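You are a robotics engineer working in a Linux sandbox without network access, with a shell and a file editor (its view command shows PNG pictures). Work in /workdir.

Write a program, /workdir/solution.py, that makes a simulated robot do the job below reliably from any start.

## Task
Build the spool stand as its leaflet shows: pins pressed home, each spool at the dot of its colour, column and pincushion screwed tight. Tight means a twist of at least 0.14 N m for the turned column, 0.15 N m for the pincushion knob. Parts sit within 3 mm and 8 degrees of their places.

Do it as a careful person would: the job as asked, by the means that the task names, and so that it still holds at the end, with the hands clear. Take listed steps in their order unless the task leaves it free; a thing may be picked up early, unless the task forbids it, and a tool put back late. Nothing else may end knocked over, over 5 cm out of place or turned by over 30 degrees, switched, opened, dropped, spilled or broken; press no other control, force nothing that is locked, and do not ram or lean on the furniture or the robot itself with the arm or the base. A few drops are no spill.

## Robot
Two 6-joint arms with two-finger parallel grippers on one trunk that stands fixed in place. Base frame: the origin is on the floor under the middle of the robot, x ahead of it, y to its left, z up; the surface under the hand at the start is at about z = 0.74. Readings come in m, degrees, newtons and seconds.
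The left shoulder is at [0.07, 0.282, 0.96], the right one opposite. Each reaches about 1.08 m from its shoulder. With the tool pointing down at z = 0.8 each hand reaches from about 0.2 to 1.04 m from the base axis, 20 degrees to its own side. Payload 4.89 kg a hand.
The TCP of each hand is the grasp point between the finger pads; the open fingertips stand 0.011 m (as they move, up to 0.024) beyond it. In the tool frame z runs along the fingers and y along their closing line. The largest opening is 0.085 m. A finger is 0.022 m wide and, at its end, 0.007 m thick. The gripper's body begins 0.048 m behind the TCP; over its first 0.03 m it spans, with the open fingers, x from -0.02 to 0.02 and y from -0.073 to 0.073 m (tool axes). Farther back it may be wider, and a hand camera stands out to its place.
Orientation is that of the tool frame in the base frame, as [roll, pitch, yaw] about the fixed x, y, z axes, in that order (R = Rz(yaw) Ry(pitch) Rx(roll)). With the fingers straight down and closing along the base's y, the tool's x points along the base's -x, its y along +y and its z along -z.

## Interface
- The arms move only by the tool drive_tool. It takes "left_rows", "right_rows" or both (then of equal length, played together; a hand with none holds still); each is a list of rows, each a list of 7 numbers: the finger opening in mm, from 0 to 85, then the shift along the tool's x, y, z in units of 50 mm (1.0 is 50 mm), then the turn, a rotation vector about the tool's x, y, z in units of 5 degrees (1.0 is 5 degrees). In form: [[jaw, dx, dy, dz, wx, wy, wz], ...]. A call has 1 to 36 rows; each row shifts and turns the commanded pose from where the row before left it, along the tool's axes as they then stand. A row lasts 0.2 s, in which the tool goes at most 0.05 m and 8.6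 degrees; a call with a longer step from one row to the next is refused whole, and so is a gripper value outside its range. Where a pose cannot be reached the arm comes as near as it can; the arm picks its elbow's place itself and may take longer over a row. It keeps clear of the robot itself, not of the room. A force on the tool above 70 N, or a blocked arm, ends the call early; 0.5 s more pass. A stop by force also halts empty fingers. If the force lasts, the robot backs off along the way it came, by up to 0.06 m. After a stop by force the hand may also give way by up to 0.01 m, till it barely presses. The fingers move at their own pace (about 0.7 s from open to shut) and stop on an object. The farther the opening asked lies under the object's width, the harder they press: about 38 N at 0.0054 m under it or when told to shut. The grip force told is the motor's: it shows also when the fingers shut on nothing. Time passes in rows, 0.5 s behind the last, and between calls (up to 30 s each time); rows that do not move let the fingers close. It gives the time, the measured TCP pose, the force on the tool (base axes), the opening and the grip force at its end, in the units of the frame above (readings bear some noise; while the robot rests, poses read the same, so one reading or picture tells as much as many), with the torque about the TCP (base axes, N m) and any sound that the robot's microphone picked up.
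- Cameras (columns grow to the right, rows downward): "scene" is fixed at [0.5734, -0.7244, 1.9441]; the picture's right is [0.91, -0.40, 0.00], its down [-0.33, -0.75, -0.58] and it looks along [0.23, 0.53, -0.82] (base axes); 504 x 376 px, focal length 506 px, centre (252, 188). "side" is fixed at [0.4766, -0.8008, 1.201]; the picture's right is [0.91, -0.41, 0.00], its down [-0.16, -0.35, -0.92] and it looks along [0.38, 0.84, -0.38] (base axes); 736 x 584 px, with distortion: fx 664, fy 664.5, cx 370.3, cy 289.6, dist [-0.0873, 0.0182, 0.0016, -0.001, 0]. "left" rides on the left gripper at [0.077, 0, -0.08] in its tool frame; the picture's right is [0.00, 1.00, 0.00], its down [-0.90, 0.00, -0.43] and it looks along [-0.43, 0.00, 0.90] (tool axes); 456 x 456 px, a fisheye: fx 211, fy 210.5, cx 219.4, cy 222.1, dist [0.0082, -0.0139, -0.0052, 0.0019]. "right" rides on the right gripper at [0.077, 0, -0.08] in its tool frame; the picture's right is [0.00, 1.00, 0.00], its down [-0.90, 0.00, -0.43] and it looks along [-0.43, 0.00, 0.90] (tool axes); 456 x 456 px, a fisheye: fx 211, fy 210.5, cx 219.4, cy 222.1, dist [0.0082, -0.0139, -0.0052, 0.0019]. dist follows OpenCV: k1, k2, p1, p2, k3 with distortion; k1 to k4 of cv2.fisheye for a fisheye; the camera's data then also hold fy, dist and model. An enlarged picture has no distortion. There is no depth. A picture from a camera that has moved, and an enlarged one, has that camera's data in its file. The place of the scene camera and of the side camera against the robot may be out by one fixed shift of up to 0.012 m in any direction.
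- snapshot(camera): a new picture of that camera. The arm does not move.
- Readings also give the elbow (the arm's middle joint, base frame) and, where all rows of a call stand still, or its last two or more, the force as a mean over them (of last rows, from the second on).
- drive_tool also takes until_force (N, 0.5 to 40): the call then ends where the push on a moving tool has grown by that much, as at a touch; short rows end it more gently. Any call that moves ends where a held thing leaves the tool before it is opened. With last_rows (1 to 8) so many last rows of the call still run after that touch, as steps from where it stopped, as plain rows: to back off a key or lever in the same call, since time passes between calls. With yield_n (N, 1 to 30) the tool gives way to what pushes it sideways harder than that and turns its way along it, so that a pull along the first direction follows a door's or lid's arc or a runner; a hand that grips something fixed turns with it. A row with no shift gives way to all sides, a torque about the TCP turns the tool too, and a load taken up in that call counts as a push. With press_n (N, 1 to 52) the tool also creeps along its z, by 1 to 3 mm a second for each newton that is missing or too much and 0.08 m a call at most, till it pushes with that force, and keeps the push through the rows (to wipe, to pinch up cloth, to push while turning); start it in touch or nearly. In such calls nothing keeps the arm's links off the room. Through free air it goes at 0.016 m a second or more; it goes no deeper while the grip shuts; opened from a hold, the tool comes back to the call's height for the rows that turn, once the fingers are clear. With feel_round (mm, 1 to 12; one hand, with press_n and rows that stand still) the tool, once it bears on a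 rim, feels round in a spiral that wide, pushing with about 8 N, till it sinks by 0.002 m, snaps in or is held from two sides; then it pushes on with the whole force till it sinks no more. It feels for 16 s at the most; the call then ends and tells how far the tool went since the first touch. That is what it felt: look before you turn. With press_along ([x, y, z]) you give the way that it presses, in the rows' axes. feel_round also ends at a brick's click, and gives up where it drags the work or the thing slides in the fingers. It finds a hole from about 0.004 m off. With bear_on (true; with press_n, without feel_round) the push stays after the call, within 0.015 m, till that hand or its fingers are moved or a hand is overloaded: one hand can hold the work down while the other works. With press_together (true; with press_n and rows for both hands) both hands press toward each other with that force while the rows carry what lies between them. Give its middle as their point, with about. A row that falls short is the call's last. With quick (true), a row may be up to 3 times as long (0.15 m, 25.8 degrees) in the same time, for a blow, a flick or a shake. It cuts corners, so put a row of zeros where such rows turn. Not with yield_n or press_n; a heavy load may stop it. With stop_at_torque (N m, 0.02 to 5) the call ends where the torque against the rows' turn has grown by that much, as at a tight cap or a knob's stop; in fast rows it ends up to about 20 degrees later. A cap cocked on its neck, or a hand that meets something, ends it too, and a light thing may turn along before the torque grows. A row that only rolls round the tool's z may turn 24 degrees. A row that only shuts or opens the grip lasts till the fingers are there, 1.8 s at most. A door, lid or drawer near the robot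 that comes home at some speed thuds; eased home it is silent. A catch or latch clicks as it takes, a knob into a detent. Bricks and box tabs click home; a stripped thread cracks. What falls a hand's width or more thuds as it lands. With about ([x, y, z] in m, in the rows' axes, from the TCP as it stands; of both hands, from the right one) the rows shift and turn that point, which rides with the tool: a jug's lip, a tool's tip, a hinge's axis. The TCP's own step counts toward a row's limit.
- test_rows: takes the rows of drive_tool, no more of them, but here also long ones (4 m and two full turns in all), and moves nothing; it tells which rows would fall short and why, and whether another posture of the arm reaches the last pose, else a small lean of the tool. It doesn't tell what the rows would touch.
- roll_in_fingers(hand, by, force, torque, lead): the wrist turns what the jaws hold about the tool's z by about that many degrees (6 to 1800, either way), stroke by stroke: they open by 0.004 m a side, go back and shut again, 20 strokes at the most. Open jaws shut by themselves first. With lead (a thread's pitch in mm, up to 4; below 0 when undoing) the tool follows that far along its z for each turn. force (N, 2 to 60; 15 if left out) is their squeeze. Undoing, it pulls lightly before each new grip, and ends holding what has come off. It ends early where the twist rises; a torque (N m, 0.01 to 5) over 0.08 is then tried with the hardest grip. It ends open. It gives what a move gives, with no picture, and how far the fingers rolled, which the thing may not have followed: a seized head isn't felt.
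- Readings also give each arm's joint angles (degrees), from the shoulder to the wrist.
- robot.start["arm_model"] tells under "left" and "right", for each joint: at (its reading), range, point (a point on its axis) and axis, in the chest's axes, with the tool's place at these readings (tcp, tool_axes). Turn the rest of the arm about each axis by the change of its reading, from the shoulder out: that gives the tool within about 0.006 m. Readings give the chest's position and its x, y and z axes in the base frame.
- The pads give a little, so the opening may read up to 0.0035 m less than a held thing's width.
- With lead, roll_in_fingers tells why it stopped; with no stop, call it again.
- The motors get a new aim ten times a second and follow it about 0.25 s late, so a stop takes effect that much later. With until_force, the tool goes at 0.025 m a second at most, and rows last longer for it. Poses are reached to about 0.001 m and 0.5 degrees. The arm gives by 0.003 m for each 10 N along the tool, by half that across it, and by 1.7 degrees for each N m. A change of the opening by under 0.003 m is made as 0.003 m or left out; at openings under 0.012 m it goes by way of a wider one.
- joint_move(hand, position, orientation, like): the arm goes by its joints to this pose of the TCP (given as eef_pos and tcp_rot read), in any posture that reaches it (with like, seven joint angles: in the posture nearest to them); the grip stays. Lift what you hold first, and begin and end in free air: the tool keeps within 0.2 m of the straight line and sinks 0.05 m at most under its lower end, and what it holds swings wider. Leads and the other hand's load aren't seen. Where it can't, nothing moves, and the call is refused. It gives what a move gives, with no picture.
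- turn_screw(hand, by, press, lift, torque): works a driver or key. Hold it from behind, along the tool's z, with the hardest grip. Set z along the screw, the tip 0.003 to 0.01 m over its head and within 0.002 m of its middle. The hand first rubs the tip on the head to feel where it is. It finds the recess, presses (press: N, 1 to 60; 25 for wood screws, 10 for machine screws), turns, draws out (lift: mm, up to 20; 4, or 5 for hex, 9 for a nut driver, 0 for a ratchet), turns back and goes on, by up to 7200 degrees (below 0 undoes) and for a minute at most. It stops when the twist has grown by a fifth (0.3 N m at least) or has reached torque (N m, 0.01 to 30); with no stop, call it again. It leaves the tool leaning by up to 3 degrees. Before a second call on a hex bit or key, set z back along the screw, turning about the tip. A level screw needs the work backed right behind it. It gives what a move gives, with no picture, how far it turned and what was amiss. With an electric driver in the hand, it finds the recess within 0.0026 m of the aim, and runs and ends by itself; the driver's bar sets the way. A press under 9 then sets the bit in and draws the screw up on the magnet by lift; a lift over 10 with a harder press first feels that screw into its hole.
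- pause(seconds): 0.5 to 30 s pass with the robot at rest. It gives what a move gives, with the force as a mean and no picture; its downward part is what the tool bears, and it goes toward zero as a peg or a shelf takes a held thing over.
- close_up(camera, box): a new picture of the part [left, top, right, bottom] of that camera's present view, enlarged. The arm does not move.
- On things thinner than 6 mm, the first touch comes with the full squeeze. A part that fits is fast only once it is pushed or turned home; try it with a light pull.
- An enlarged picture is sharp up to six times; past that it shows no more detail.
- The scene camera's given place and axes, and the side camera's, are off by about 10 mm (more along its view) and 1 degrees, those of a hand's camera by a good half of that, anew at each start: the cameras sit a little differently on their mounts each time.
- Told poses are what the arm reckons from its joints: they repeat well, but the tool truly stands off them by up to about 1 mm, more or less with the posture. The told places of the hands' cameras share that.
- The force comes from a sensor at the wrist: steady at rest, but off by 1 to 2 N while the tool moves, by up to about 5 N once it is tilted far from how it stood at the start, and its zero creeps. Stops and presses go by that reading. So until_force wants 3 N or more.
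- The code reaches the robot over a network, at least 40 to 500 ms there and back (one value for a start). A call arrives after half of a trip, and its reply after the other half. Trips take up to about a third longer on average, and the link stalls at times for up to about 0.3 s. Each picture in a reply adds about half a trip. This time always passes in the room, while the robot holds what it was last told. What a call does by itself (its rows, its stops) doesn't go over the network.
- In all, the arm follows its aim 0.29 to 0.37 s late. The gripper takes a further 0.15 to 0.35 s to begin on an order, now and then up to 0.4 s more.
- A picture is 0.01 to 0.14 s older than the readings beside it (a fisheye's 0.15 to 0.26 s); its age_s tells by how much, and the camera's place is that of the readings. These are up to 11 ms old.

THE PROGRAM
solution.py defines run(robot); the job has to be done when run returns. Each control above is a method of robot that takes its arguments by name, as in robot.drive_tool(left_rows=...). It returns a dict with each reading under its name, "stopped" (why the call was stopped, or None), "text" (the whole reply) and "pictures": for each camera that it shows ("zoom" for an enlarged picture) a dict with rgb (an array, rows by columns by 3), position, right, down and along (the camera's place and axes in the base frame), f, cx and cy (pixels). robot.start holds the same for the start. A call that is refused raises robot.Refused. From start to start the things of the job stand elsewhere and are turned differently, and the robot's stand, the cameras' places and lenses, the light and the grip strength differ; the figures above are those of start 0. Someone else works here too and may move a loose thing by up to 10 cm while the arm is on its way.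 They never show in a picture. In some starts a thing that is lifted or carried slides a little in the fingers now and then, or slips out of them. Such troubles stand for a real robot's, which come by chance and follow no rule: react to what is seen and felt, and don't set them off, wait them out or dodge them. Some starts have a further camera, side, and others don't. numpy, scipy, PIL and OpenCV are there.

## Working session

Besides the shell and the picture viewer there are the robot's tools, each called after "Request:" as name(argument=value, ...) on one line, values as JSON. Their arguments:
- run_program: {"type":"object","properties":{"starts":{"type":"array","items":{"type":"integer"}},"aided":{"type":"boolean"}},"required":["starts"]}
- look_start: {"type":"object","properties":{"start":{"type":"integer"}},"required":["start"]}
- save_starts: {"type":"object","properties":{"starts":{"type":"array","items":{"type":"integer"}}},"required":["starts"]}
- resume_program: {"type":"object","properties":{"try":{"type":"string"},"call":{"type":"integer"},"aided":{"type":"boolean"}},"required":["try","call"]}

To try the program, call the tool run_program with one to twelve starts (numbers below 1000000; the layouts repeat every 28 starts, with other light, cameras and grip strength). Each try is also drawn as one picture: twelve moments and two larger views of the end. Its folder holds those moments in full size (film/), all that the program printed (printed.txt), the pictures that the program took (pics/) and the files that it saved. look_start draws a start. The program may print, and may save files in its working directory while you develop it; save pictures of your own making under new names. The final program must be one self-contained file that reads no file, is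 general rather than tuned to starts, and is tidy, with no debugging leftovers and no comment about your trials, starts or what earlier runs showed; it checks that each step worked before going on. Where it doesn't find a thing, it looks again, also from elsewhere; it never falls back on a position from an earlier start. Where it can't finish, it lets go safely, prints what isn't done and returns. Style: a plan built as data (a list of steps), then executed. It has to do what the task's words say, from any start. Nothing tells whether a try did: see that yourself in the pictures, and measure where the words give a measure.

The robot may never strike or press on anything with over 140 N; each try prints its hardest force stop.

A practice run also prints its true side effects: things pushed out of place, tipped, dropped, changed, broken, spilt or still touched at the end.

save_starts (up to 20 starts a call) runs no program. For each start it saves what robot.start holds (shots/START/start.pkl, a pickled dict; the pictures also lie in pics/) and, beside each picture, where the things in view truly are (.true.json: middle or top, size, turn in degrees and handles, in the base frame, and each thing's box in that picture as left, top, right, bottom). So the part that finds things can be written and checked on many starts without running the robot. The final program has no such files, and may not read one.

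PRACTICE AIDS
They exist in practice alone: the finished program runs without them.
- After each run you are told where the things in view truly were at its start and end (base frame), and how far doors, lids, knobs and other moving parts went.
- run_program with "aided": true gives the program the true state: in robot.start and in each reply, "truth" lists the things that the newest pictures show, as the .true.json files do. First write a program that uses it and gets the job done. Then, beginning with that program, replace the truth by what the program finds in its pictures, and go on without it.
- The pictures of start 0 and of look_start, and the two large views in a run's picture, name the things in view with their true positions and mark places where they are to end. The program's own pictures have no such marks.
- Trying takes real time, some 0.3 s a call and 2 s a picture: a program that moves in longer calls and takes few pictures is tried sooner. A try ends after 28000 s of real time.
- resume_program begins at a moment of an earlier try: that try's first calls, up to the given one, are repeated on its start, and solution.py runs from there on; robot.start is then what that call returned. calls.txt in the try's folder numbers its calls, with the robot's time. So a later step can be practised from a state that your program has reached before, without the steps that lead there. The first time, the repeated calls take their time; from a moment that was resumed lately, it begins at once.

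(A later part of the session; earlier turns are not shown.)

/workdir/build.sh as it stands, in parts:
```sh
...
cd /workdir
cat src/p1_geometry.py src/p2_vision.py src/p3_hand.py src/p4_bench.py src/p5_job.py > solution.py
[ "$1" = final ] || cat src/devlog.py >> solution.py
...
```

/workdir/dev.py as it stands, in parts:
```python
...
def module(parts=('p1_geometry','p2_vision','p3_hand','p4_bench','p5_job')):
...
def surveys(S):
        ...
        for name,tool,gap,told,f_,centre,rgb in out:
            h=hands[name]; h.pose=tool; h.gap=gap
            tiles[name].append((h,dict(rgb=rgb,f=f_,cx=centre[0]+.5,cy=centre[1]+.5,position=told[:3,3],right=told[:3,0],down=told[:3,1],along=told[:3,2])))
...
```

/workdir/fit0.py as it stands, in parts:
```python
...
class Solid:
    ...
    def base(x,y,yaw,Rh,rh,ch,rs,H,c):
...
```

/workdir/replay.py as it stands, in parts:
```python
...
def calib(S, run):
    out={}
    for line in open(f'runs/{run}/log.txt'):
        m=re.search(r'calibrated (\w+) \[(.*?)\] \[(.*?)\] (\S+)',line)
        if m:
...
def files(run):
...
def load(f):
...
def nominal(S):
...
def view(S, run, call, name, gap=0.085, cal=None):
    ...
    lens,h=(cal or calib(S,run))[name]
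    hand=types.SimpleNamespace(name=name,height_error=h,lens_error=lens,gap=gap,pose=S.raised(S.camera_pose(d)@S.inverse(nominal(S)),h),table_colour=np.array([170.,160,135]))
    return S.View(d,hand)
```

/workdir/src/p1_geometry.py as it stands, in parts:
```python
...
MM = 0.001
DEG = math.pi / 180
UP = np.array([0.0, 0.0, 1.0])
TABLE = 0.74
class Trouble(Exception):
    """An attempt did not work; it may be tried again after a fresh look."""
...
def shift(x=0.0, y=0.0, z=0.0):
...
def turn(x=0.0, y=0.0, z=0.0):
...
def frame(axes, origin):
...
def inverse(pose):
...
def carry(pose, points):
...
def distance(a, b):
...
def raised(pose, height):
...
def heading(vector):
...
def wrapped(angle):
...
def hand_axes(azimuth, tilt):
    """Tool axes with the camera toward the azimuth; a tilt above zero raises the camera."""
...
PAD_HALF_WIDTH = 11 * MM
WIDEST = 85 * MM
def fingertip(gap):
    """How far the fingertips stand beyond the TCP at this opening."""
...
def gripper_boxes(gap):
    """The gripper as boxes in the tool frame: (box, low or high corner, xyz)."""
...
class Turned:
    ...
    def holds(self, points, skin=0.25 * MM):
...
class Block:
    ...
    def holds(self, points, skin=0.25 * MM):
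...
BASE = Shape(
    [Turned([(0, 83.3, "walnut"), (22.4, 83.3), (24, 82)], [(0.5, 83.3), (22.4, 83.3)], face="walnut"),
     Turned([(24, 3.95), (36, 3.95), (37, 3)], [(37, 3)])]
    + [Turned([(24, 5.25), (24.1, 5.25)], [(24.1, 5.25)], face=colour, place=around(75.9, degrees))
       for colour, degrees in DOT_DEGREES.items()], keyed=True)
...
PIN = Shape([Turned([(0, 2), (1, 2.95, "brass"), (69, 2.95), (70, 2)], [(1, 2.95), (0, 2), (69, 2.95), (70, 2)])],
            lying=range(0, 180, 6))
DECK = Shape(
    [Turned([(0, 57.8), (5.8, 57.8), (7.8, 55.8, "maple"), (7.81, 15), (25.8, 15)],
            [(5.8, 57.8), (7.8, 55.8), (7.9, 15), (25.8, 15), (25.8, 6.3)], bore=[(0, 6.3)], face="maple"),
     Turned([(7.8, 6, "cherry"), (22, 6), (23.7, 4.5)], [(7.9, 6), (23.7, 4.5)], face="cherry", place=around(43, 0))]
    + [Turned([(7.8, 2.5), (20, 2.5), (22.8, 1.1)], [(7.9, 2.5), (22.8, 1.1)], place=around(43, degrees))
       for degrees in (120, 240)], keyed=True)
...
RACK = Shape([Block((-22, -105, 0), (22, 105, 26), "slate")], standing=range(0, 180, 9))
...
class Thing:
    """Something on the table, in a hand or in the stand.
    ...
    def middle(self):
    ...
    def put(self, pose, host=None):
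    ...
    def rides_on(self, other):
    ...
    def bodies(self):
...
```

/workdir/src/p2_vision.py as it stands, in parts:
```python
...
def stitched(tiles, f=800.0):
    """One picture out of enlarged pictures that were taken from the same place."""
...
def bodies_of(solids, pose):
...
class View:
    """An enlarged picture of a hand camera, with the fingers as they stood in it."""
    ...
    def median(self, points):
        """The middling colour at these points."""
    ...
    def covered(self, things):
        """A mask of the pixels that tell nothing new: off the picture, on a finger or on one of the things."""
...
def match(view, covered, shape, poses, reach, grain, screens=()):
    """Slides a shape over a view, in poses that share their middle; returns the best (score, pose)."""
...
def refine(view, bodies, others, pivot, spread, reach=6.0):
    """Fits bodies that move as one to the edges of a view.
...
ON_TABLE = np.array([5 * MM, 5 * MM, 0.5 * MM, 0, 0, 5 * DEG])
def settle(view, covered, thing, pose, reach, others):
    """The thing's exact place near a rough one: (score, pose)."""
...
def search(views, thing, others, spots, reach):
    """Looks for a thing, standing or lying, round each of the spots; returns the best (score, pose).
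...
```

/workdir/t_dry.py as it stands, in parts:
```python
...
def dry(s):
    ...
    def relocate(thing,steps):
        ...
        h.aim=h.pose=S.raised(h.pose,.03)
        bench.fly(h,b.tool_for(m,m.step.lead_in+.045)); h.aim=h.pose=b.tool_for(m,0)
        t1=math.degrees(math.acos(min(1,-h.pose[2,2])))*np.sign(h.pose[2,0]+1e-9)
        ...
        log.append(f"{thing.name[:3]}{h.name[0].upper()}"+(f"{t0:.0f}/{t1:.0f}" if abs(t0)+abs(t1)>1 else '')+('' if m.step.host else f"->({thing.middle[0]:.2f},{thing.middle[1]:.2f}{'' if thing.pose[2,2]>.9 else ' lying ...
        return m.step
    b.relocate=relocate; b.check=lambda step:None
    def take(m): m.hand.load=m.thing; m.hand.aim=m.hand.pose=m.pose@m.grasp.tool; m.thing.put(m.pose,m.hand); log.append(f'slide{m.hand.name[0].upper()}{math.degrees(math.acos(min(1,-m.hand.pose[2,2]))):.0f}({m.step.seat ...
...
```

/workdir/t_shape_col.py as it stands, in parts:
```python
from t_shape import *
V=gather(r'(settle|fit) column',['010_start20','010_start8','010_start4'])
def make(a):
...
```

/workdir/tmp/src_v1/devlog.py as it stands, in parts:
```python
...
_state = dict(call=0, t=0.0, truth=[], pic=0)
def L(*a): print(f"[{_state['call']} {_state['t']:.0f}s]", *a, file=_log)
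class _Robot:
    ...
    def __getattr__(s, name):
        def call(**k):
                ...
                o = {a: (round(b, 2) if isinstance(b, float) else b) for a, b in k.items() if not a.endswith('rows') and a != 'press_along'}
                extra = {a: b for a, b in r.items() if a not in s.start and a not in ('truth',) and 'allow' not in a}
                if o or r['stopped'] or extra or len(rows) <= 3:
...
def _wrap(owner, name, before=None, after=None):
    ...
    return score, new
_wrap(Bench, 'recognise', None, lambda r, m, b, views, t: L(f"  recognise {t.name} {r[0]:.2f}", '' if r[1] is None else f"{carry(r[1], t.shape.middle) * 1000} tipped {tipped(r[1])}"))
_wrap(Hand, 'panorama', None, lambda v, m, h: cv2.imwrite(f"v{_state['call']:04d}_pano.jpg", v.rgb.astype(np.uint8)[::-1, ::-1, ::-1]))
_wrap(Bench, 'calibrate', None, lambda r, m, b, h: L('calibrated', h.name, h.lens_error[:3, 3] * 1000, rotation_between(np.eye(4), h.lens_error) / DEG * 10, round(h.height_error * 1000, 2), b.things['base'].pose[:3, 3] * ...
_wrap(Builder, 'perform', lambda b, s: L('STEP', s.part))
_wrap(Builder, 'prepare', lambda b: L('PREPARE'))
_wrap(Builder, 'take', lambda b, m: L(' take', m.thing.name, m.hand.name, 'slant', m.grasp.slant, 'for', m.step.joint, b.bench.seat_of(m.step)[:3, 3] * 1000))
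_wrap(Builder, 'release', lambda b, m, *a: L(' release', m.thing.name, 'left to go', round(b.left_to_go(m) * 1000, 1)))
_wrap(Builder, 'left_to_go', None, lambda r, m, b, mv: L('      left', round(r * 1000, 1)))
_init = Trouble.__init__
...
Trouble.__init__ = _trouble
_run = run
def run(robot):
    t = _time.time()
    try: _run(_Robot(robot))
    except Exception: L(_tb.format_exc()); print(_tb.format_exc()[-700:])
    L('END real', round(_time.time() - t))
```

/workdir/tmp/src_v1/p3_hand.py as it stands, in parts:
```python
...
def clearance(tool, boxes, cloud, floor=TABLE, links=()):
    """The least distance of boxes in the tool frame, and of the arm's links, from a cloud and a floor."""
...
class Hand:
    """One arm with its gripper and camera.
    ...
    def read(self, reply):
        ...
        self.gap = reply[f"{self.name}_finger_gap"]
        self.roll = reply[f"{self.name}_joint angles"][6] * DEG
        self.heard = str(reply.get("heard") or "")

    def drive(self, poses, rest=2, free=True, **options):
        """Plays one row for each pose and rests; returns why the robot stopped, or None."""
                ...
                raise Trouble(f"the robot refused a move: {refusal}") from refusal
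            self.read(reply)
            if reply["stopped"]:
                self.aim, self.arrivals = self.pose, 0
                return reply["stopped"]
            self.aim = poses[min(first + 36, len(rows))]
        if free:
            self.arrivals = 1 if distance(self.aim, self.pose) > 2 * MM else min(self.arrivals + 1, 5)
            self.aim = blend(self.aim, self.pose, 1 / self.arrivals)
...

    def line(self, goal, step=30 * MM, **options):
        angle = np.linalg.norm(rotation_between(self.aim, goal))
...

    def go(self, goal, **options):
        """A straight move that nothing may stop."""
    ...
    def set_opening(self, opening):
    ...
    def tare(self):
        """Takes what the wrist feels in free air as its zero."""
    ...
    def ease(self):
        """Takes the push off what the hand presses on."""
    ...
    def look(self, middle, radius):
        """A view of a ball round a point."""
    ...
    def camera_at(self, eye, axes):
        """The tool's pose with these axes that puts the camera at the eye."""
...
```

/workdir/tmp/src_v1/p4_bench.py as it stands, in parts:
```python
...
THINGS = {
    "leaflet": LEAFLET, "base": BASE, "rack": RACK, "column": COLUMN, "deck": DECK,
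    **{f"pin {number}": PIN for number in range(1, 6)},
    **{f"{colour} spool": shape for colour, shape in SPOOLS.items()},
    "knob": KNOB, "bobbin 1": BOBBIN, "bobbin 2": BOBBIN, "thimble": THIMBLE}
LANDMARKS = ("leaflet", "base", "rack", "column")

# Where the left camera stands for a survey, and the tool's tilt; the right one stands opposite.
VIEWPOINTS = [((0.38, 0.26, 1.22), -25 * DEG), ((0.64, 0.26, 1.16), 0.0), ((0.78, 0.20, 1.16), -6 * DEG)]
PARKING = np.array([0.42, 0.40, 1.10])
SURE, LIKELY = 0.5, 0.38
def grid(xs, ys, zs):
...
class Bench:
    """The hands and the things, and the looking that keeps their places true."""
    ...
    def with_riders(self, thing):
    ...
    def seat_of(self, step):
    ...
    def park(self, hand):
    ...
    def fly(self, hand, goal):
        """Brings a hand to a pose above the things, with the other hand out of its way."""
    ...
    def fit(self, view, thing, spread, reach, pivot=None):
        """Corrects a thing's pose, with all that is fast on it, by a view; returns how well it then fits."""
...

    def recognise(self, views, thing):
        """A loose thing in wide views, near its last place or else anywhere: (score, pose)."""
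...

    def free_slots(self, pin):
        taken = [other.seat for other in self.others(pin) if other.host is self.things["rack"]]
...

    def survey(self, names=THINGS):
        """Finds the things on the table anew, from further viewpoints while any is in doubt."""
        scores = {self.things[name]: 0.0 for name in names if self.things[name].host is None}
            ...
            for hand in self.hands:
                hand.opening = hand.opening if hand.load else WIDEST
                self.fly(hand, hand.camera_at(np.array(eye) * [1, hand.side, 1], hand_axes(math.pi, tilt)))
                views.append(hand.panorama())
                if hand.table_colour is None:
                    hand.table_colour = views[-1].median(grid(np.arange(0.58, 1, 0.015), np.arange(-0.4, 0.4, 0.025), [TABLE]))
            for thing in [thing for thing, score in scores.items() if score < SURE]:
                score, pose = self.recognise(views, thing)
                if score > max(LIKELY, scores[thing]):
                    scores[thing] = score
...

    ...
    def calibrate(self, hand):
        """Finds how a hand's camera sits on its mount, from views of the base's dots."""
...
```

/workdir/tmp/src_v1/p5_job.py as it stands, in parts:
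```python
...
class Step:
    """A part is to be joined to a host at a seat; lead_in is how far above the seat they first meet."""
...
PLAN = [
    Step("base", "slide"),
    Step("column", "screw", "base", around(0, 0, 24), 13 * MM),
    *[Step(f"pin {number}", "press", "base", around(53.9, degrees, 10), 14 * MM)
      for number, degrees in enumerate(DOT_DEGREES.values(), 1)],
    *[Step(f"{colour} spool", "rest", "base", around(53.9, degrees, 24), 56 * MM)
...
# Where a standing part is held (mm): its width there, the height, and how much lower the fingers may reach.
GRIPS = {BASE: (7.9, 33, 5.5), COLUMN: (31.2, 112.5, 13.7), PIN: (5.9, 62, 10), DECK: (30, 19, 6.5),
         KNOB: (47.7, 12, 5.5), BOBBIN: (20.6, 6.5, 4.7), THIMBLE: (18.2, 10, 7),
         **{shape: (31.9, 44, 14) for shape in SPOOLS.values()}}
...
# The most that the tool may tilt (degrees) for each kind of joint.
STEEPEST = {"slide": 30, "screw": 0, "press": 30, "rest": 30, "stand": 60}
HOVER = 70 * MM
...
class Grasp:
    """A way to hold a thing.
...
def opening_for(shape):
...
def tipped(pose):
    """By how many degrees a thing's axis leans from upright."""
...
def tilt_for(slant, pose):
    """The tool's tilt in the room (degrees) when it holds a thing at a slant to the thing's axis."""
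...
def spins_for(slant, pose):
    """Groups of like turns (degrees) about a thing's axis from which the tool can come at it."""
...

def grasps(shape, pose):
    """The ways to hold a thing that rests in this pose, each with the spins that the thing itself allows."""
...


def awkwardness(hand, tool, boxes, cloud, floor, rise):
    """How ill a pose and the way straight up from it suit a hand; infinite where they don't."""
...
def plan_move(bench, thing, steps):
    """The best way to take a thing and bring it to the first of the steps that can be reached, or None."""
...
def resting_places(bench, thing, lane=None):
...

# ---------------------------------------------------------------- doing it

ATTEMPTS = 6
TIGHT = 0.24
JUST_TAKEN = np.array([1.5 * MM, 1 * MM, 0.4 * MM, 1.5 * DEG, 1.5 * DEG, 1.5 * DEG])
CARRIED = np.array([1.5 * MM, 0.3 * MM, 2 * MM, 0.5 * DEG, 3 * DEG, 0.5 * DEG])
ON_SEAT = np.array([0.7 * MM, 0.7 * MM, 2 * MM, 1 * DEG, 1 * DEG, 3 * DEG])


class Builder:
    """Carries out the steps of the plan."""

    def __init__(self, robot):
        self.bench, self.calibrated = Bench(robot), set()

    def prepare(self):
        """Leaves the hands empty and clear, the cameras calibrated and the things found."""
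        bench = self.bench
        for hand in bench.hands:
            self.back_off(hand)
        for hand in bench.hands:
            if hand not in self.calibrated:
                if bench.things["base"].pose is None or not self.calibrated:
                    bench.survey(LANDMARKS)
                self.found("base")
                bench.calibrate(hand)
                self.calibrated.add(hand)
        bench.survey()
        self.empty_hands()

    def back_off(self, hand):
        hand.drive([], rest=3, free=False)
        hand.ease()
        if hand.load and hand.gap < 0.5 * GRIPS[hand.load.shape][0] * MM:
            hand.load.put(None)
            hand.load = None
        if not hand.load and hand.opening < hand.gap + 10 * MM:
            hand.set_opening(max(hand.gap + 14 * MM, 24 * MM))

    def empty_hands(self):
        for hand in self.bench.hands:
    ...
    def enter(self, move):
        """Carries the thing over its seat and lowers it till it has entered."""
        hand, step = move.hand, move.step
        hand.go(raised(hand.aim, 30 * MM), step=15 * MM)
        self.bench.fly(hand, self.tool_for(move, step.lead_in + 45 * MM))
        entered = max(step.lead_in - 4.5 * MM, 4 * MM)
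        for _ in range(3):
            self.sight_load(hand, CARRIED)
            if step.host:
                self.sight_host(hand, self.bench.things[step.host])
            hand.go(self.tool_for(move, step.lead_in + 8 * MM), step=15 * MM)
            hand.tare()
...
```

View /workdir/tmp/m.jpg

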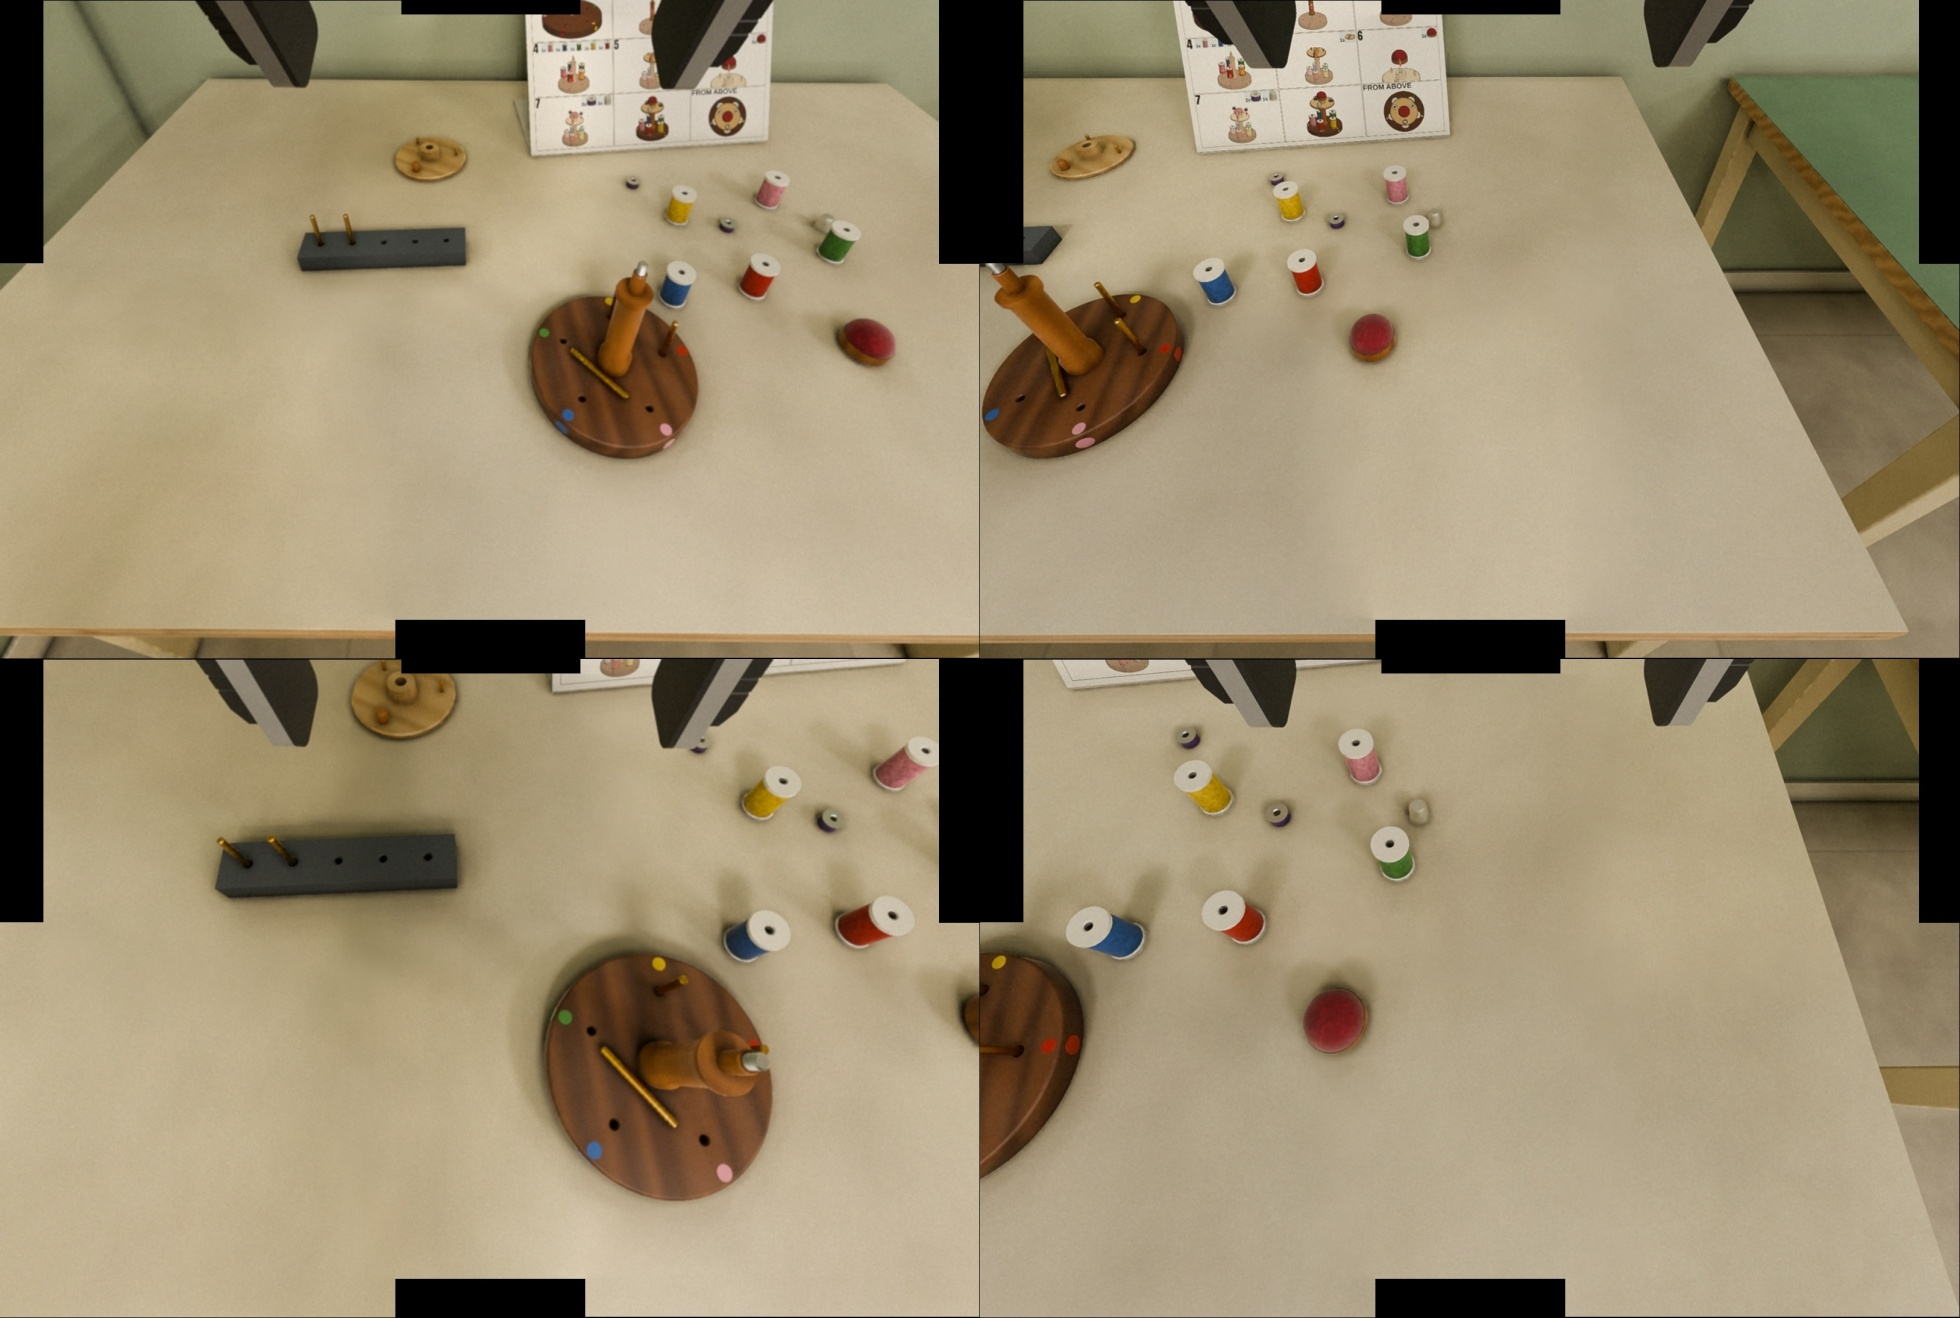

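```bash
cd /workdir && python - <<'EOF'
def sub(path, old, new):
    s=open(path).read(); assert s.count(old)==1, (path, old, s.count(old)); open(path,'w').write(s.replace(old,new))
p='src/p3_hand.py'
sub(p,'''        self.roll = reply[f"{self.name}_joint angles"][6] * DEG''','''        self.roll = self.side * reply[f"{self.name}_joint angles"][6] * DEG''')
sub(p,'''            self.read(reply)
            if reply["stopped"]:
                self.aim, self.arrivals = self.pose, 0
                return reply["stopped"]
            self.aim = poses[min(first + 36, len(rows))]
''','''            self.read(reply)
            self.aim = self.pose if reply["stopped"] else poses[min(first + 36, len(rows))]
            self.mind_load(reply["stopped"] or "")
            if reply["stopped"]:
                self.arrivals = 0
                return reply["stopped"]
''')
sub(p,'''    def line(self, goal,''','''    def mind_load(self, stopped):
        if self.load and self.opening == 0 and ("left the tool" in stopped or self.gap < 0.5 * self.grasp.width):
            lost, self.load = self.load, None
            lost.put(None)
            raise Trouble(f"the {lost.name} slipped out of the fingers")

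    def line(self, goal,''')
p='src/p4_bench.py'
s=open(p).read()
a=s.index('    def recognise('); b=s.index('    def free_slots(')
s=s[:a]+'''    def recognise(self, views, thing, anew):
        """A loose thing in wide views: near its last place, on the table, or on something that it fell on."""
        group = self.with_riders(thing)
        if any(part.fast for part in group) and max(self.fit(view, thing, ON_TABLE / 3, 4 * MM) for view in views) > SURE:
            return 1.0, thing.pose
        others, found = self.others(*group), [(0.0, None)]
        if thing.pose is not None and not anew:
            found += [settle(view, view.covered(others), thing, thing.pose, 20 * MM, others) for view in views]
        if max(score for score, _ in found) < SURE:
            cell = 0.1 if thing.shape.extent < 0.05 else 0.15
            spots = grid(np.arange(0.45, 1.26, cell), np.arange(-0.65, 0.66, cell), [TABLE])
            found.append(search(views, thing, others, spots, 0.55 * cell))
        for ledge in [other for other in others if other.shape in LEDGES and thing.pose is None and not anew]:
            if max(score for score, _ in found) < SURE:
                found.append(search(views, thing, [other for other in others if other is not ledge and (
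                    other.pose[2, 3] + other.shape.height > ledge.pose[2, 3] + LEDGES[ledge.shape]
                    or not ledge.rides_on(other))], [carry(ledge.pose, UP * LEDGES[ledge.shape])], ledge.shape.radius))
        return max(found, key=lambda entry: entry[0])

'''+s[b:]
open(p,'w').write(s)
sub(p,'''    def survey(self, names=THINGS):
        """Finds the things on the table anew, from further viewpoints while any is in doubt."""''','''    def survey(self, names=THINGS, anew=False):
        """Finds the things on the table, from further viewpoints while any is in doubt."""''')
sub(p,'''self.recognise(views, thing)
''','''self.recognise(views, thing, anew)
''')
sub(p,'''LANDMARKS = ("leaflet", "base", "rack", "column")
''','''LANDMARKS = ("leaflet", "base", "rack", "column")
# The flat tops on which a part that has slipped may come to lie.
LEDGES = {BASE: 24 * MM, DECK: 7.8 * MM, RACK: 26 * MM}
''')
EOF
python - <<'EOF'
s=open('/workdir/src/p5_job.py').read()
s=s[:s.index('# ---------------------------------------------------------------- doing it')]+'''# ---------------------------------------------------------------- doing it

ATTEMPTS = 6
TIGHT = 0.24
# How far a part may be off in the fingers (tool axes) and on its seat, along and about each axis.
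GRIPPED = np.array([1.5 * MM, 0.5 * MM, 0.05 * MM, 0.7 * DEG, 2 * DEG, 1.5 * DEG])
SLID = np.array([4 * MM, 0.5 * MM, 5 * MM, 0.7 * DEG, 8 * DEG, 1.5 * DEG])
ON_SEAT = np.array([0.7 * MM, 0.7 * MM, 1 * MM, 0.7 * DEG, 0.7 * DEG, 3 * DEG])


class Builder:
    """Carries out the steps of the plan."""

    def __init__(self, robot):
        self.bench, self.calibrated = Bench(robot), set()

    def prepare(self):
        """Leaves the hands empty and clear, the cameras calibrated and the things found."""
        bench = self.bench
        for hand in bench.hands:
            if not hand.load and hand.opening == 0:
                hand.set_opening(hand.gap + 20 * MM)
        waiting = [hand for hand in bench.hands if hand not in self.calibrated]
        if waiting:
            bench.survey(LANDMARKS, anew=True)
            self.found("base")
        for hand in waiting:
            bench.calibrate(hand)
            self.calibrated.add(hand)
        bench.survey(anew=bool(waiting))
        self.empty_hands()

    def empty_hands(self):
        for hand in self.bench.hands:
            if hand.load:
                self.relocate(hand.load, resting_places(self.bench, hand.load))

    def found(self, name):
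        thing = self.bench.things[name]
        if thing.pose is None:
            raise Trouble(f"the {name} is nowhere to be seen")
        return thing

    def perform(self, step):
        bench, thing = self.bench, self.bench.things[step.part]
        if step.joint == "slide":
            return self.slide(self.found(step.part))
        host = self.found(step.host)
        if thing.pose is None or thing.loose and distance(thing.pose, bench.seat_of(step)) < 5 * MM:
            thing.put(bench.seat_of(step), host)
        for _ in range(4):
            move = self.relocate(thing, [step] + (resting_places(bench, thing) if thing.loose else []))
            if move.step.joint == step.joint:
                return self.check(move.hand, step)
        raise Trouble(f"no grasp brings the {thing.name} to its place")

    def slide(self, base):
        """Draws the base over the table, by its stud, to where both hands reach it."""
        bench = self.bench
        spot, blockers = base_place(bench)
        lane = base.pose[:3, 3], spot
        if np.array_equal(*lane):
            return
        for thing in blockers:
            self.relocate(thing, resting_places(bench, thing, lane))
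        move = plan_move(bench, base, [Step("base", "slide", None, frame(base.pose[:3, :3], spot))])
        if move is None:
            raise Trouble("no grasp draws the base nearer")
        hand = move.hand
        self.take(move)
        try:
            hand.go(shift(*(spot - base.pose[:3, 3])[:2]) @ hand.aim, step=8 * MM)
        finally:
            if hand.load:
                self.release(hand, shift(*base.pose[:2, 3], TABLE) @ turn(z=heading(base.pose[:, 0])), None)
        self.sight(hand, base)
        if np.linalg.norm(base.pose[:3, 3] - spot) > 10 * MM:
            raise Trouble("the base did not come along")

    def relocate(self, thing, steps):
        """Brings a thing to the first of the steps that can be reached, and returns how it went there."""
        move = plan_move(self.bench, thing, steps)
        if move is None:
            raise Trouble(f"the {thing.name} cannot be taken and set down")
        hand, step, begun = move.hand, move.step, not thing.loose and not move.hand.load
        if not hand.load:
            self.take(move)
        if not begun:
            self.enter(move)
        try:
            if step.joint in ("press", "screw"):
                getattr(self, step.joint)(move)
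        finally:
            if hand.load:
                height = 0.0 if step.joint == "stand" else max(0.0, self.left_to_go(move))
                self.release(hand, raised(self.bench.seat_of(step), height), self.bench.things.get(step.host))
        return move

    def sight(self, hand, thing):
        """Measures a thing that lies under a hand."""
        view = hand.look(thing.middle, 1.15 * thing.shape.extent + 15 * MM)
        reach = 3 * MM if thing.host else 14 * MM
        score, pose = settle(view, view.covered([]), thing, thing.pose, reach, self.bench.others(thing))
        if score < LIKELY:
            thing.put(None)
            raise Trouble(f"the {thing.name} is not where it was")
        thing.put(pose, thing.host)

    def sight_load(self, hand):
        """Measures how a thing sits in the fingers; returns whether it could."""
        thing, pinch = hand.load, hand.pose @ shift(*hand.grasp.pinch)
        view = hand.look(thing.middle, 1.1 * thing.shape.extent + 8 * MM)
        return any(self.bench.fit(view, thing, spread, reach, pinch) > SURE
                   for spread, reach in ((GRIPPED, 2.5 * MM), (SLID, 7 * MM)))

    def sight_host(self, hand, host):
        """Measures what is built so far, which may have been pushed a little."""
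        view = hand.look(host.middle, 1.15 * host.shape.extent + 10 * MM)
        if not any(self.bench.fit(view, host, ON_TABLE * share, reach) > SURE
                   for share, reach in ((0.5, 4 * MM), (1.5, 12 * MM))):
            raise Trouble(f"the {host.name} is not where it was")

    def take(self, move):
        hand, thing, grasp = move.hand, move.thing, move.grasp
        thing.put(move.pose, thing.host)
        hand.opening = grasp.opening
        self.bench.fly(hand, raised(thing.pose @ grasp.tool, HOVER))
        if thing.host:
            self.sight_host(hand, thing.host)
        self.sight(hand, thing)
        goal = thing.pose @ grasp.tool
        if distance(raised(goal, HOVER), hand.aim) > 1.5 * MM:
            hand.go(raised(goal, HOVER - 10 * MM))
        hand.tare()
        if hand.line(goal, step=5 * MM, until_force=5) and distance(hand.pose, goal) > 2.5 * MM:
            hand.go(raised(hand.aim, 30 * MM))
            raise Trouble(f"the fingers touched something beside the {thing.name}")
        hand.set_opening(0.0)
        if not max(grasp.width - 4.5 * MM, 0.6 * grasp.width) < hand.gap < grasp.width + 3.5 * MM:
            hand.set_opening(grasp.opening)
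            raise Trouble(f"the fingers missed the {thing.name}")
        hand.load, hand.grasp = thing, grasp
        thing.put(thing.pose, hand)
        thing.seat = shift(y=-carry(thing.seat @ grasp.tool, grasp.pinch)[1]) @ thing.seat
        if thing.shape is not BASE:
            self.sight_load(hand)

    def tool_for(self, move, height):
        """The tool's pose that holds the thing this high above its seat."""
        return raised(self.bench.seat_of(move.step) @ inverse(move.thing.seat), height)

    def left_to_go(self, move):
        return move.thing.pose[2, 3] - self.bench.seat_of(move.step)[2, 3]

    def enter(self, move):
        """Carries the thing over its seat and lowers it as far as it goes without force."""
        hand, thing, step = move.hand, move.thing, move.step
        hand.go(raised(hand.aim, 30 * MM), step=15 * MM)
        self.bench.fly(hand, self.tool_for(move, step.lead_in + 35 * MM))
        entered = step.lead_in - 3.5 * MM if step.joint in ("press", "screw") else 4 * MM
        for feeling in ({}, {}, {"feel_round": 3}, {"feel_round": 4}):
            if not self.sight_load(hand) and step.joint != "stand":
                raise Trouble(f"the {thing.name} does not sit in the fingers as it should")
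            if step.host:
                self.sight_host(hand, self.bench.things[step.host])
            hand.go(self.tool_for(move, step.lead_in + 20 * MM), step=15 * MM)
            hand.tare()
            hand.line(self.tool_for(move, -3 * MM), step=3 * MM, until_force=4)
            for options in ({}, feeling) if step.host else ():
                if self.left_to_go(move) > min(entered, step.lead_in - 3.5 * MM):
                    hand.press(7, rest=min(6 + math.ceil(self.left_to_go(move) / (3 * MM)), 30), **options)
            if self.left_to_go(move) <= entered:
                return
            if self.left_to_go(move) > step.lead_in - 5 * MM:
                thing.put(raised(thing.pose, step.lead_in - self.left_to_go(move)), hand)
            hand.ease()
            hand.go(raised(hand.aim, step.lead_in + 35 * MM - self.left_to_go(move)), step=8 * MM)
        raise Trouble(f"the {thing.name} does not go in")

    def press(self, move):
        """Pushes the thing home."""
        hand = move.hand
        for force in (16, 21):
            hand.press(force, rest=8)
            if "snap" in hand.heard or "click" in hand.heard:
                return
        if abs(self.left_to_go(move)) > 1.2 * MM:
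            raise Trouble(f"the {move.thing.name} does not go home")

    def screw(self, move):
        """Turns the thing clockwise, stroke by stroke and bearing down, till it is tight."""
        hand, thing = move.hand, move.thing
        snug, turned = False, 0.0
        hand.press(10)
        while turned < 12 * 2 * math.pi:
            room = hand.roll + 160 * DEG
            if room < 45 * DEG:
                self.regrip(move)
                continue
            angles = np.arange(1, 3) * 2 * DEG if snug else np.arange(8 * DEG, room, 8 * DEG)
            axis = shift(*self.bench.seat_of(move.step)[:3, 3])
            poses = [hand.aim] * 2 + [axis @ turn(z=-angle) @ inverse(axis) @ hand.aim for angle in angles]
            turned += 30 * DEG if snug else angles[-1]
            if not snug:
                snug = bool(hand.press(10, poses, rest=0, stop_at_torque=0.08))
                continue
            hand.press(8, poses, rest=4)
            snug = hand.torque[2] > 0.05
            if hand.torque[2] > TIGHT:
                if self.left_to_go(move) > 2.5 * MM:
                    raise Trouble(f"the {thing.name} binds on its thread")
                return
        raise Trouble(f"the {thing.name} does not get tight")

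    def regrip(self, move):
        """Lets go of a thing on its thread, rolls the wrist back and takes hold again."""
        hand, thing, tool = move.hand, move.thing, move.grasp.tool
        hand.ease()
        height = self.left_to_go(move)
        hand.set_opening(move.grasp.opening)
        self.sight_host(hand, self.bench.things[move.step.host])
        pose = shift(*self.bench.seat_of(move.step)[:3, 3] + height * UP)
        pose = pose @ turn(z=heading(hand.pose[:, 0]) - heading(tool[:, 0]))
        back = 160 * DEG - hand.roll
        hand.drive([pose @ turn(z=angle) @ tool for angle in np.linspace(0, back, math.ceil(back / (22 * DEG)) + 1)])
        hand.tare()
        hand.set_opening(0.0)
        thing.put(pose @ turn(z=back), hand)

    def release(self, hand, pose, host):
        thing = hand.load
        hand.ease()
        thing.put(pose, host)
        hand.load = None
        hand.set_opening(opening_for(thing.shape))
        hand.go(raised(hand.aim, HOVER), step=15 * MM)

    def check(self, hand, step):
        """Looks whether the part sits on its seat."""
        bench = self.bench
        thing, host = bench.things[step.part], bench.things[step.host]
        self.sight_host(hand, host)
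        seat = bench.seat_of(step)
        thing.put(seat, host)
        view = hand.look(thing.middle, 1.1 * thing.shape.extent + 10 * MM)
        if bench.fit(view, thing, ON_SEAT, 4 * MM) <= SURE:
            thing.put(None)
            raise Trouble(f"the {thing.name} is not on its seat")
        off = distance(thing.pose, seat)
        turned = abs(wrapped(heading(thing.pose[:, 0]) - heading(seat[:, 0]))) * thing.shape.keyed
        if off > 3 * MM or turned > 5 * DEG:
            raise Trouble(f"the {thing.name} sits {off / MM:.1f} mm and {turned / DEG:.0f} degrees off")
        if not thing.shape.keyed:
            thing.put(seat, host)
        thing.fast = step.joint != "rest"

    def attempt(self, step, fresh):
        for _ in range(ATTEMPTS):
            try:
                if not fresh:
                    self.prepare()
                self.perform(step)
                return True
            except Trouble as trouble:
                print(f"{step.part}: {trouble}")
                fresh = False
        return False

    def withdraw(self):
        for action in [self.empty_hands] + [lambda hand=hand: self.bench.park(hand) for hand in self.bench.hands]:
            try:
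                action()
            except Trouble as trouble:
                print(trouble)


def run(robot):
    builder = Builder(robot)
    for number, step in enumerate(PLAN):
        if not builder.attempt(step, fresh=number > 0):
            print("Not done:", ", ".join(rest.part for rest in PLAN[number:]))
            break
    else:
        print("The spool stand is built.")
    builder.withdraw()
'''
open('/workdir/src/p5_job.py','w').write(s)
EOF
```

```text
(no output)
```

```bash
cd /workdir && python - <<'EOF'
def sub(path, old, new):
    s=open(path).read(); assert s.count(old)==1, (path, old, s.count(old)); open(path,'w').write(s.replace(old,new))
p='src/p5_job.py'
sub(p,'''        hand, step, begun = move.hand, move.step, not thing.loose and not move.hand.load
        if not hand.load:
            self.take(move)
        if not begun:
            self.enter(move)
        try:
            if step.joint in ("press", "screw"):
''','''        hand, step = move.hand, move.step
        begun = step.joint in FAST_JOINTS and not thing.loose
        if not hand.load:
            self.take(move)
        if not begun:
            self.enter(move)
        try:
            if step.joint in FAST_JOINTS:
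''')
sub(p,'''step.lead_in - 3.5 * MM if step.joint in ("press", "screw") else 4 * MM''','''step.lead_in - 3.5 * MM if step.joint in FAST_JOINTS else 4 * MM''')
sub(p,'''            for options in ({}, feeling) if step.host else ():
                if self.left_to_go(move) > min(entered, step.lead_in - 3.5 * MM):
''','''            for options, enough in (({}, entered - 3 * MM), (feeling, entered)) if step.host else ():
                if self.left_to_go(move) > enough:
''')
sub(p,'''thing.fast = step.joint != "rest"''','''thing.fast = step.joint in FAST_JOINTS''')
sub(p,'''TIGHT = 0.24
''','''TIGHT = 0.24
FAST_JOINTS = ("press", "screw")
''')
sub(p,'''PIN: (5.9, 62, 10)''','''PIN: (5.9, 54, 14)''')
sub(p,'''COLUMN: (31.2, 112.5, 13.7)''','''COLUMN: (31.6, 112, 13.2)''')
sub(p,'''"press": 30''','''"press": 45''')
s=open(p).read()
a=s.index('def grasps('); b=s.index('def awkwardness(')
s=s[:a]+'''def holds(shape, pose):
    """Where a thing in this pose can be held: (width, height on its axis, reach below that, opening)."""
    if tipped(pose) <= 25:
        yield *np.array(GRIPS[shape]) * MM, opening_for(shape)
        return
    body, clear = shape.solids[0], carry(pose, shape.middle)[2] - carry(pose, shape.cloud)[:, 2].min()
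    for height in [shape.middle[2]] + [shape.height - PAD_HALF_WIDTH] * (shape is PIN):
        width = 2 * np.interp(height + np.linspace(-1, 1, 23) * PAD_HALF_WIDTH, body.z, body.r).max()
        yield width, height, min(clear, height, 16 * MM) - 1.2 * MM, max(width + 11 * MM, 17 * MM)


def grasps(shape, pose):
    """The ways to hold a thing that rests in this pose, each with the spins that the thing itself allows."""
    slants = [slant for slant in range(-180, 181, 15) if abs(tilt_for(slant, pose)) <= 60]
    for (width, height, depth, opening), slant in itertools.product(holds(shape, pose), slants):
        axes = hand_axes(0, slant * DEG)
        for spins in spins_for(slant, pose):
            x, y, z = (pose @ turn(z=spins[0] * DEG) @ axes)[2, :3]
            across, below = -7.5 * MM * x, depth - (opening / 2 + 7 * MM) * abs(y)
            pinch = np.array([across, 0, fingertip(width) - (PAD_HALF_WIDTH * abs(x) + across * x - below) / z])
            tool = shift(z=height) @ axes @ shift(*-pinch)
            if below > min(3 * MM, 0.9 * depth):
                yield Grasp(tool, slant, pinch, width, opening), [spin for spin in spins if clearance(
                    turn(z=spin * DEG) @ tool, gripper_boxes(opening), shape.cloud, -1.0) > 2.5 * MM]


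'''+s[b:]
open(p,'w').write(s)
p='src/p4_bench.py'
sub(p,'''                hand.opening = hand.opening if hand.load else WIDEST
                self.fly(hand, hand.camera_at(np.array(eye) * [1, hand.side, 1], hand_axes(math.pi, tilt)))
''','''                self.fly(hand, hand.camera_at(np.array(eye) * [1, hand.side, 1], hand_axes(math.pi, tilt)))
                if not hand.load and hand.opening < WIDEST:
                    hand.set_opening(WIDEST)
''')
p='src/devlog.py'
sub(p,'''_wrap(Builder, 'perform', lambda b, s: L('STEP', s.part))
_wrap(Builder, 'prepare', lambda b: L('PREPARE'))''','''_HAND = ('height_error', 'lens_error', 'table_colour', 'force_zero', 'torque_zero', 'aim', 'pose', 'opening', 'gap', 'roll', 'mount', 'parked', 'force', 'torque', 'heard', 'arrivals')
def _dump(b, fresh):
    st = dict(step=_state.get('step', 0), fresh=fresh, things={n: (t.host and t.host.name, t.seat, t.fast) for n, t in b.bench.things.items()},
              hands={h.name: dict({k: getattr(h, k) for k in _HAND}, load=h.load and h.load.name, grasp=h.grasp and dict(vars(h.grasp)),
                                  fisheye=dict(f=h.fisheye['f'], cx=h.fisheye['cx'], cy=h.fisheye['cy'], rgb=range(456))) for h in b.bench.hands})
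    _pickle.dump(st, open(f"s{_state['call']:04d}.pkl", 'wb'))
def _restore(robot, st):
    b = Builder.__new__(Builder); bench = b.bench = Bench.__new__(Bench); bench.hands = []
    bench.things = {name: Thing(name, shape) for name, shape in THINGS.items()}
    for name, side in (('left', 1), ('right', -1)):
        h = Hand.__new__(Hand); vars(h).update(st['hands'][name], robot=robot, name=name, side=side)
        h.load, h.grasp = h.load and bench.things[h.load], h.grasp and Grasp(**h.grasp); bench.hands.append(h)
    hosts = dict(bench.things, left=bench.hands[0], right=bench.hands[1])
    for n, (host, seat, fast) in st['things'].items():
        t = bench.things[n]; t.host, t.seat, t.fast = host and hosts[host], seat, fast
    b.calibrated = set(bench.hands)
    return b
_wrap(Builder, 'attempt', lambda b, step, fresh: _state.update(step=[s is step for s in PLAN].index(True)))
_wrap(Builder, 'perform', lambda b, s: (L('STEP', s.part), _dump(b, True)))
_wrap(Builder, 'prepare', lambda b: (L('PREPARE'), _dump(b, False)))
def _load_probe(b, hand): _state['probe'] = hand
def _probe(r, old, bench, view, thing, *a, **k):
    if isinstance(thing.host, Hand) and a[0] is GRIPPED:
        h = thing.host
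        m, share = refine(view, bodies_of(thing.shape.solids, thing.pose), [x for o in bench.others(thing) for x in o.bodies()], a[2], SLID, 10.0)
        L(f"     free: {share:.2f}", h.pose[:3, :3].T @ (carry(m, thing.middle) - thing.middle) * 1000)
_wrap(Bench, 'fit', None, _probe)''')
sub(p,'''_wrap(Builder, 'release', lambda b, m, *a: L(' release', m.thing.name, 'left to go', round(b.left_to_go(m) * 1000, 1)))''','''_wrap(Builder, 'release', lambda b, h, pose, host: L(' release', h.load.name, 'at', pose[:3, 3] * 1000))''')
sub(p,'''lambda r, m, b, views, t: L(''','''lambda r, m, b, views, t, anew: L(''')
sub(p,'''_wrap(Builder, 'left_to_go', None, lambda r, m, b, mv: L('      left', round(r * 1000, 1)))''','''def _left(r, m, b, mv):
    if _state.get('left') != _state['call']: L('      left', round(r * 1000, 1))
    _state['left'] = _state['call']
_wrap(Builder, 'left_to_go', None, _left)''')
sub(p,'''and 'allow' not in a}''','''and 'allow' not in a and 'mean force' not in a}''')
sub(p,'''    try: _run(_Robot(robot))
''','''    try:
        if _RESUME:
            st = _pickle.loads(__import__('base64').b64decode(_RESUME[1])); _state['call'] = _RESUME[0]
            b = _restore(_Robot(robot), st)
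            for k, step in list(enumerate(PLAN))[st['step']:_RESUME[2]]:
                if not b.attempt(step, fresh=st['fresh'] or k > st['step']): print('Not done', step.part); break
            b.withdraw()
        else: _run(_Robot(robot))
''')
sub(p,'''_run = run
''','''_run, _RESUME = run, None
''')
sub(p,'''def _load_probe(b, hand): _state['probe'] = hand
''','')
EOF
cat > build.sh <<'EOF'
#!/bin/bash
# build.sh [final] | build.sh resume RUN CALL [last step]
cd /workdir
cat src/p1_geometry.py src/p2_vision.py src/p3_hand.py src/p4_bench.py src/p5_job.py > solution.py
[ "$1" = final ] || cat src/devlog.py >> solution.py
[ "$1" = resume ] && echo "_RESUME = ($3, '$(base64 -w0 runs/$2/s$(printf %04d $3).pkl)', ${4:-99})" >> solution.py
python -m py_compile solution.py && wc -l solution.py
EOF
python - <<'EOF'
s=open('/workdir/replay.py').read()
s=s.replace("table_colour=np.array([170.,160,135]))","table_colour=np.array([170.,160,135]),mount=nominal(S))")
s+='''
def pano(S, run, last, name, cal=None, gap=0.085):
    """The panorama whose last tile is this call."""
    tiles=[load(files(run)[c]) for c in range(last-5,last+1)]
    v0=view(S,run,last,name,gap,cal); v=S.View(S.stitched(tiles),v0.hand)
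    v.hand.table_colour=v.median(S.grid(np.arange(0.58,1,0.015),np.arange(-0.4,0.4,0.025),[0.74]))
    return v
def devmodule():
    import os, sys
    src=''.join(open(f'/workdir/src/{p}.py').read() for p in ('p1_geometry','p2_vision','p3_hand','p4_bench','p5_job'))
    m=types.ModuleType('S'); sys.modules['S']=m; exec(compile(src,'all.py','exec'),m.__dict__); open('/workdir/all.py','w').write(src)
    d=open('/workdir/src/devlog.py').read(); exec(d[d.index('def _restore'):d.index("_wrap(Builder, 'attempt'")],m.__dict__)
    return m
def state(S, run, call):
    import pickle
    return S._restore(None, pickle.load(open(f'runs/{run}/s{call:04d}.pkl','rb')))
'''
open('/workdir/replay.py','w').write(s)
s=open('/workdir/dev.py').read()
s=s.replace("h=hands[name]; h.pose=tool; h.gap=gap","h=hands[name]; h.pose=tool; h.gap=gap; h.mount=S.inverse(tool)@told")
open('/workdir/dev.py','w').write(s)
s=open('/workdir/t_dry.py').read()
s=s.replace("return m.step\n","return m\n").replace("b.check=lambda step:None","b.check=lambda hand,step:None").replace("lead_in+.045","lead_in+.035")
open('/workdir/t_dry.py','w').write(s)
EOF
./build.sh; (python t_dry.py 24 20 4 > tmp/dry1.txt 2>&1 &) ; cat > t_lost.py <<'EOF'
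from dev import *; import replay, re, truthlib
S=module(); run='010_start20'
b=S.Builder(types.SimpleNamespace(start=truthlib.start(20))); bench=b.bench
for l in open(f'runs/{run}/log.txt'):
    m=re.match(r'\[577 .*recognise (.*?) [\d.]+ \[(.*?)\]',l)
    if m and 'pin ' not in m[1]:
        t=bench.things[m[1]]; c=np.array(m[2].split(),float)/1000; t.put(S.shift(c[0],c[1],.74))
base=bench.things['base']; base.put(base.pose@S.turn(z=S.heading(np.array([651.7-643,76.4-129.5]))))
bench.things['leaflet'].put(None)
for st in S.PLAN[1:4]: t=bench.things[st.part]; t.put(bench.seat_of(st),base); t.fast=True
pin=bench.things['pin 3']; pin.put(None)
for calls in((569,577),(585,593)):
    views=[replay.pano(S,run,c,n) for c,n in zip(calls,('left','right'))]
    t=time.time(); sc,pose=bench.recognise(views,pin,False); print(sc,S.carry(pose,S.PIN.middle),S.tipped(pose),S.heading(pose[:,2])/S.DEG,time.time()-t)
pin.put(pose)
t=time.time(); m=S.plan_move(bench,pin,[S.PLAN[4]]+S.resting_places(bench,pin)); print(time.time()-t)
print(m and (m.hand.name,m.grasp.slant,m.grasp.pinch,S.carry(m.grasp.tool,m.grasp.pinch),m.step.joint))
# pins in the rack, seen from the hover
for call,mid in((199,(815,315)),(334,(811,355)),(461,(808,395))):
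    v=replay.view(S,run,call,'left',0.024); v.hand.table_colour=views[0].hand.table_colour
    rack=bench.things['rack']; rack.put(S.shift(.8085,.3948,.74)@S.turn(z=math.radians(4.5)))
    p=bench.things['pin 5']; p.put(S.shift(mid[0]/1000,mid[1]/1000,.746),rack)
    sc,pose=S.settle(v,v.covered([]),p,p.pose,0.003,[rack]); print(call,sc,pose[:3,3]*1000)
EOF
python t_lost.py; sleep 45; cat tmp/dry1.txt
```

```text
1635 solution.py
0.6892303824424744 [0.6302 0.1483 0.7667] 90 42.93342402570339 3.9835684299468994
0.5976483821868896 [0.6275 0.1499 0.7669] 90 38.85195420991973 1.9430248737335205
0.26514673233032227
('left', -30, array([-0.0065,  0.    ,  0.0289]), array([0.   , 0.   , 0.059]), 'press')
199 0.45415326952934265 [813.2842 315.2997 745.786 ]
334 0.43923377990722656 [812.7061 358.0324 745.8364]
461 0.44923239946365356 [807.3259 395.0222 745.7125]
24 27s colL-45/45->(0.61,0.15) colL pinL-15/-15 pinL-15/-15 pinL-15/-15 pinL-15/-15 pinL-15/-15 redR-15/-15 yelR greR-15/-15 bluR-15/-15 pinR-15/-15 decL TROUBLE no free way for the arm
```

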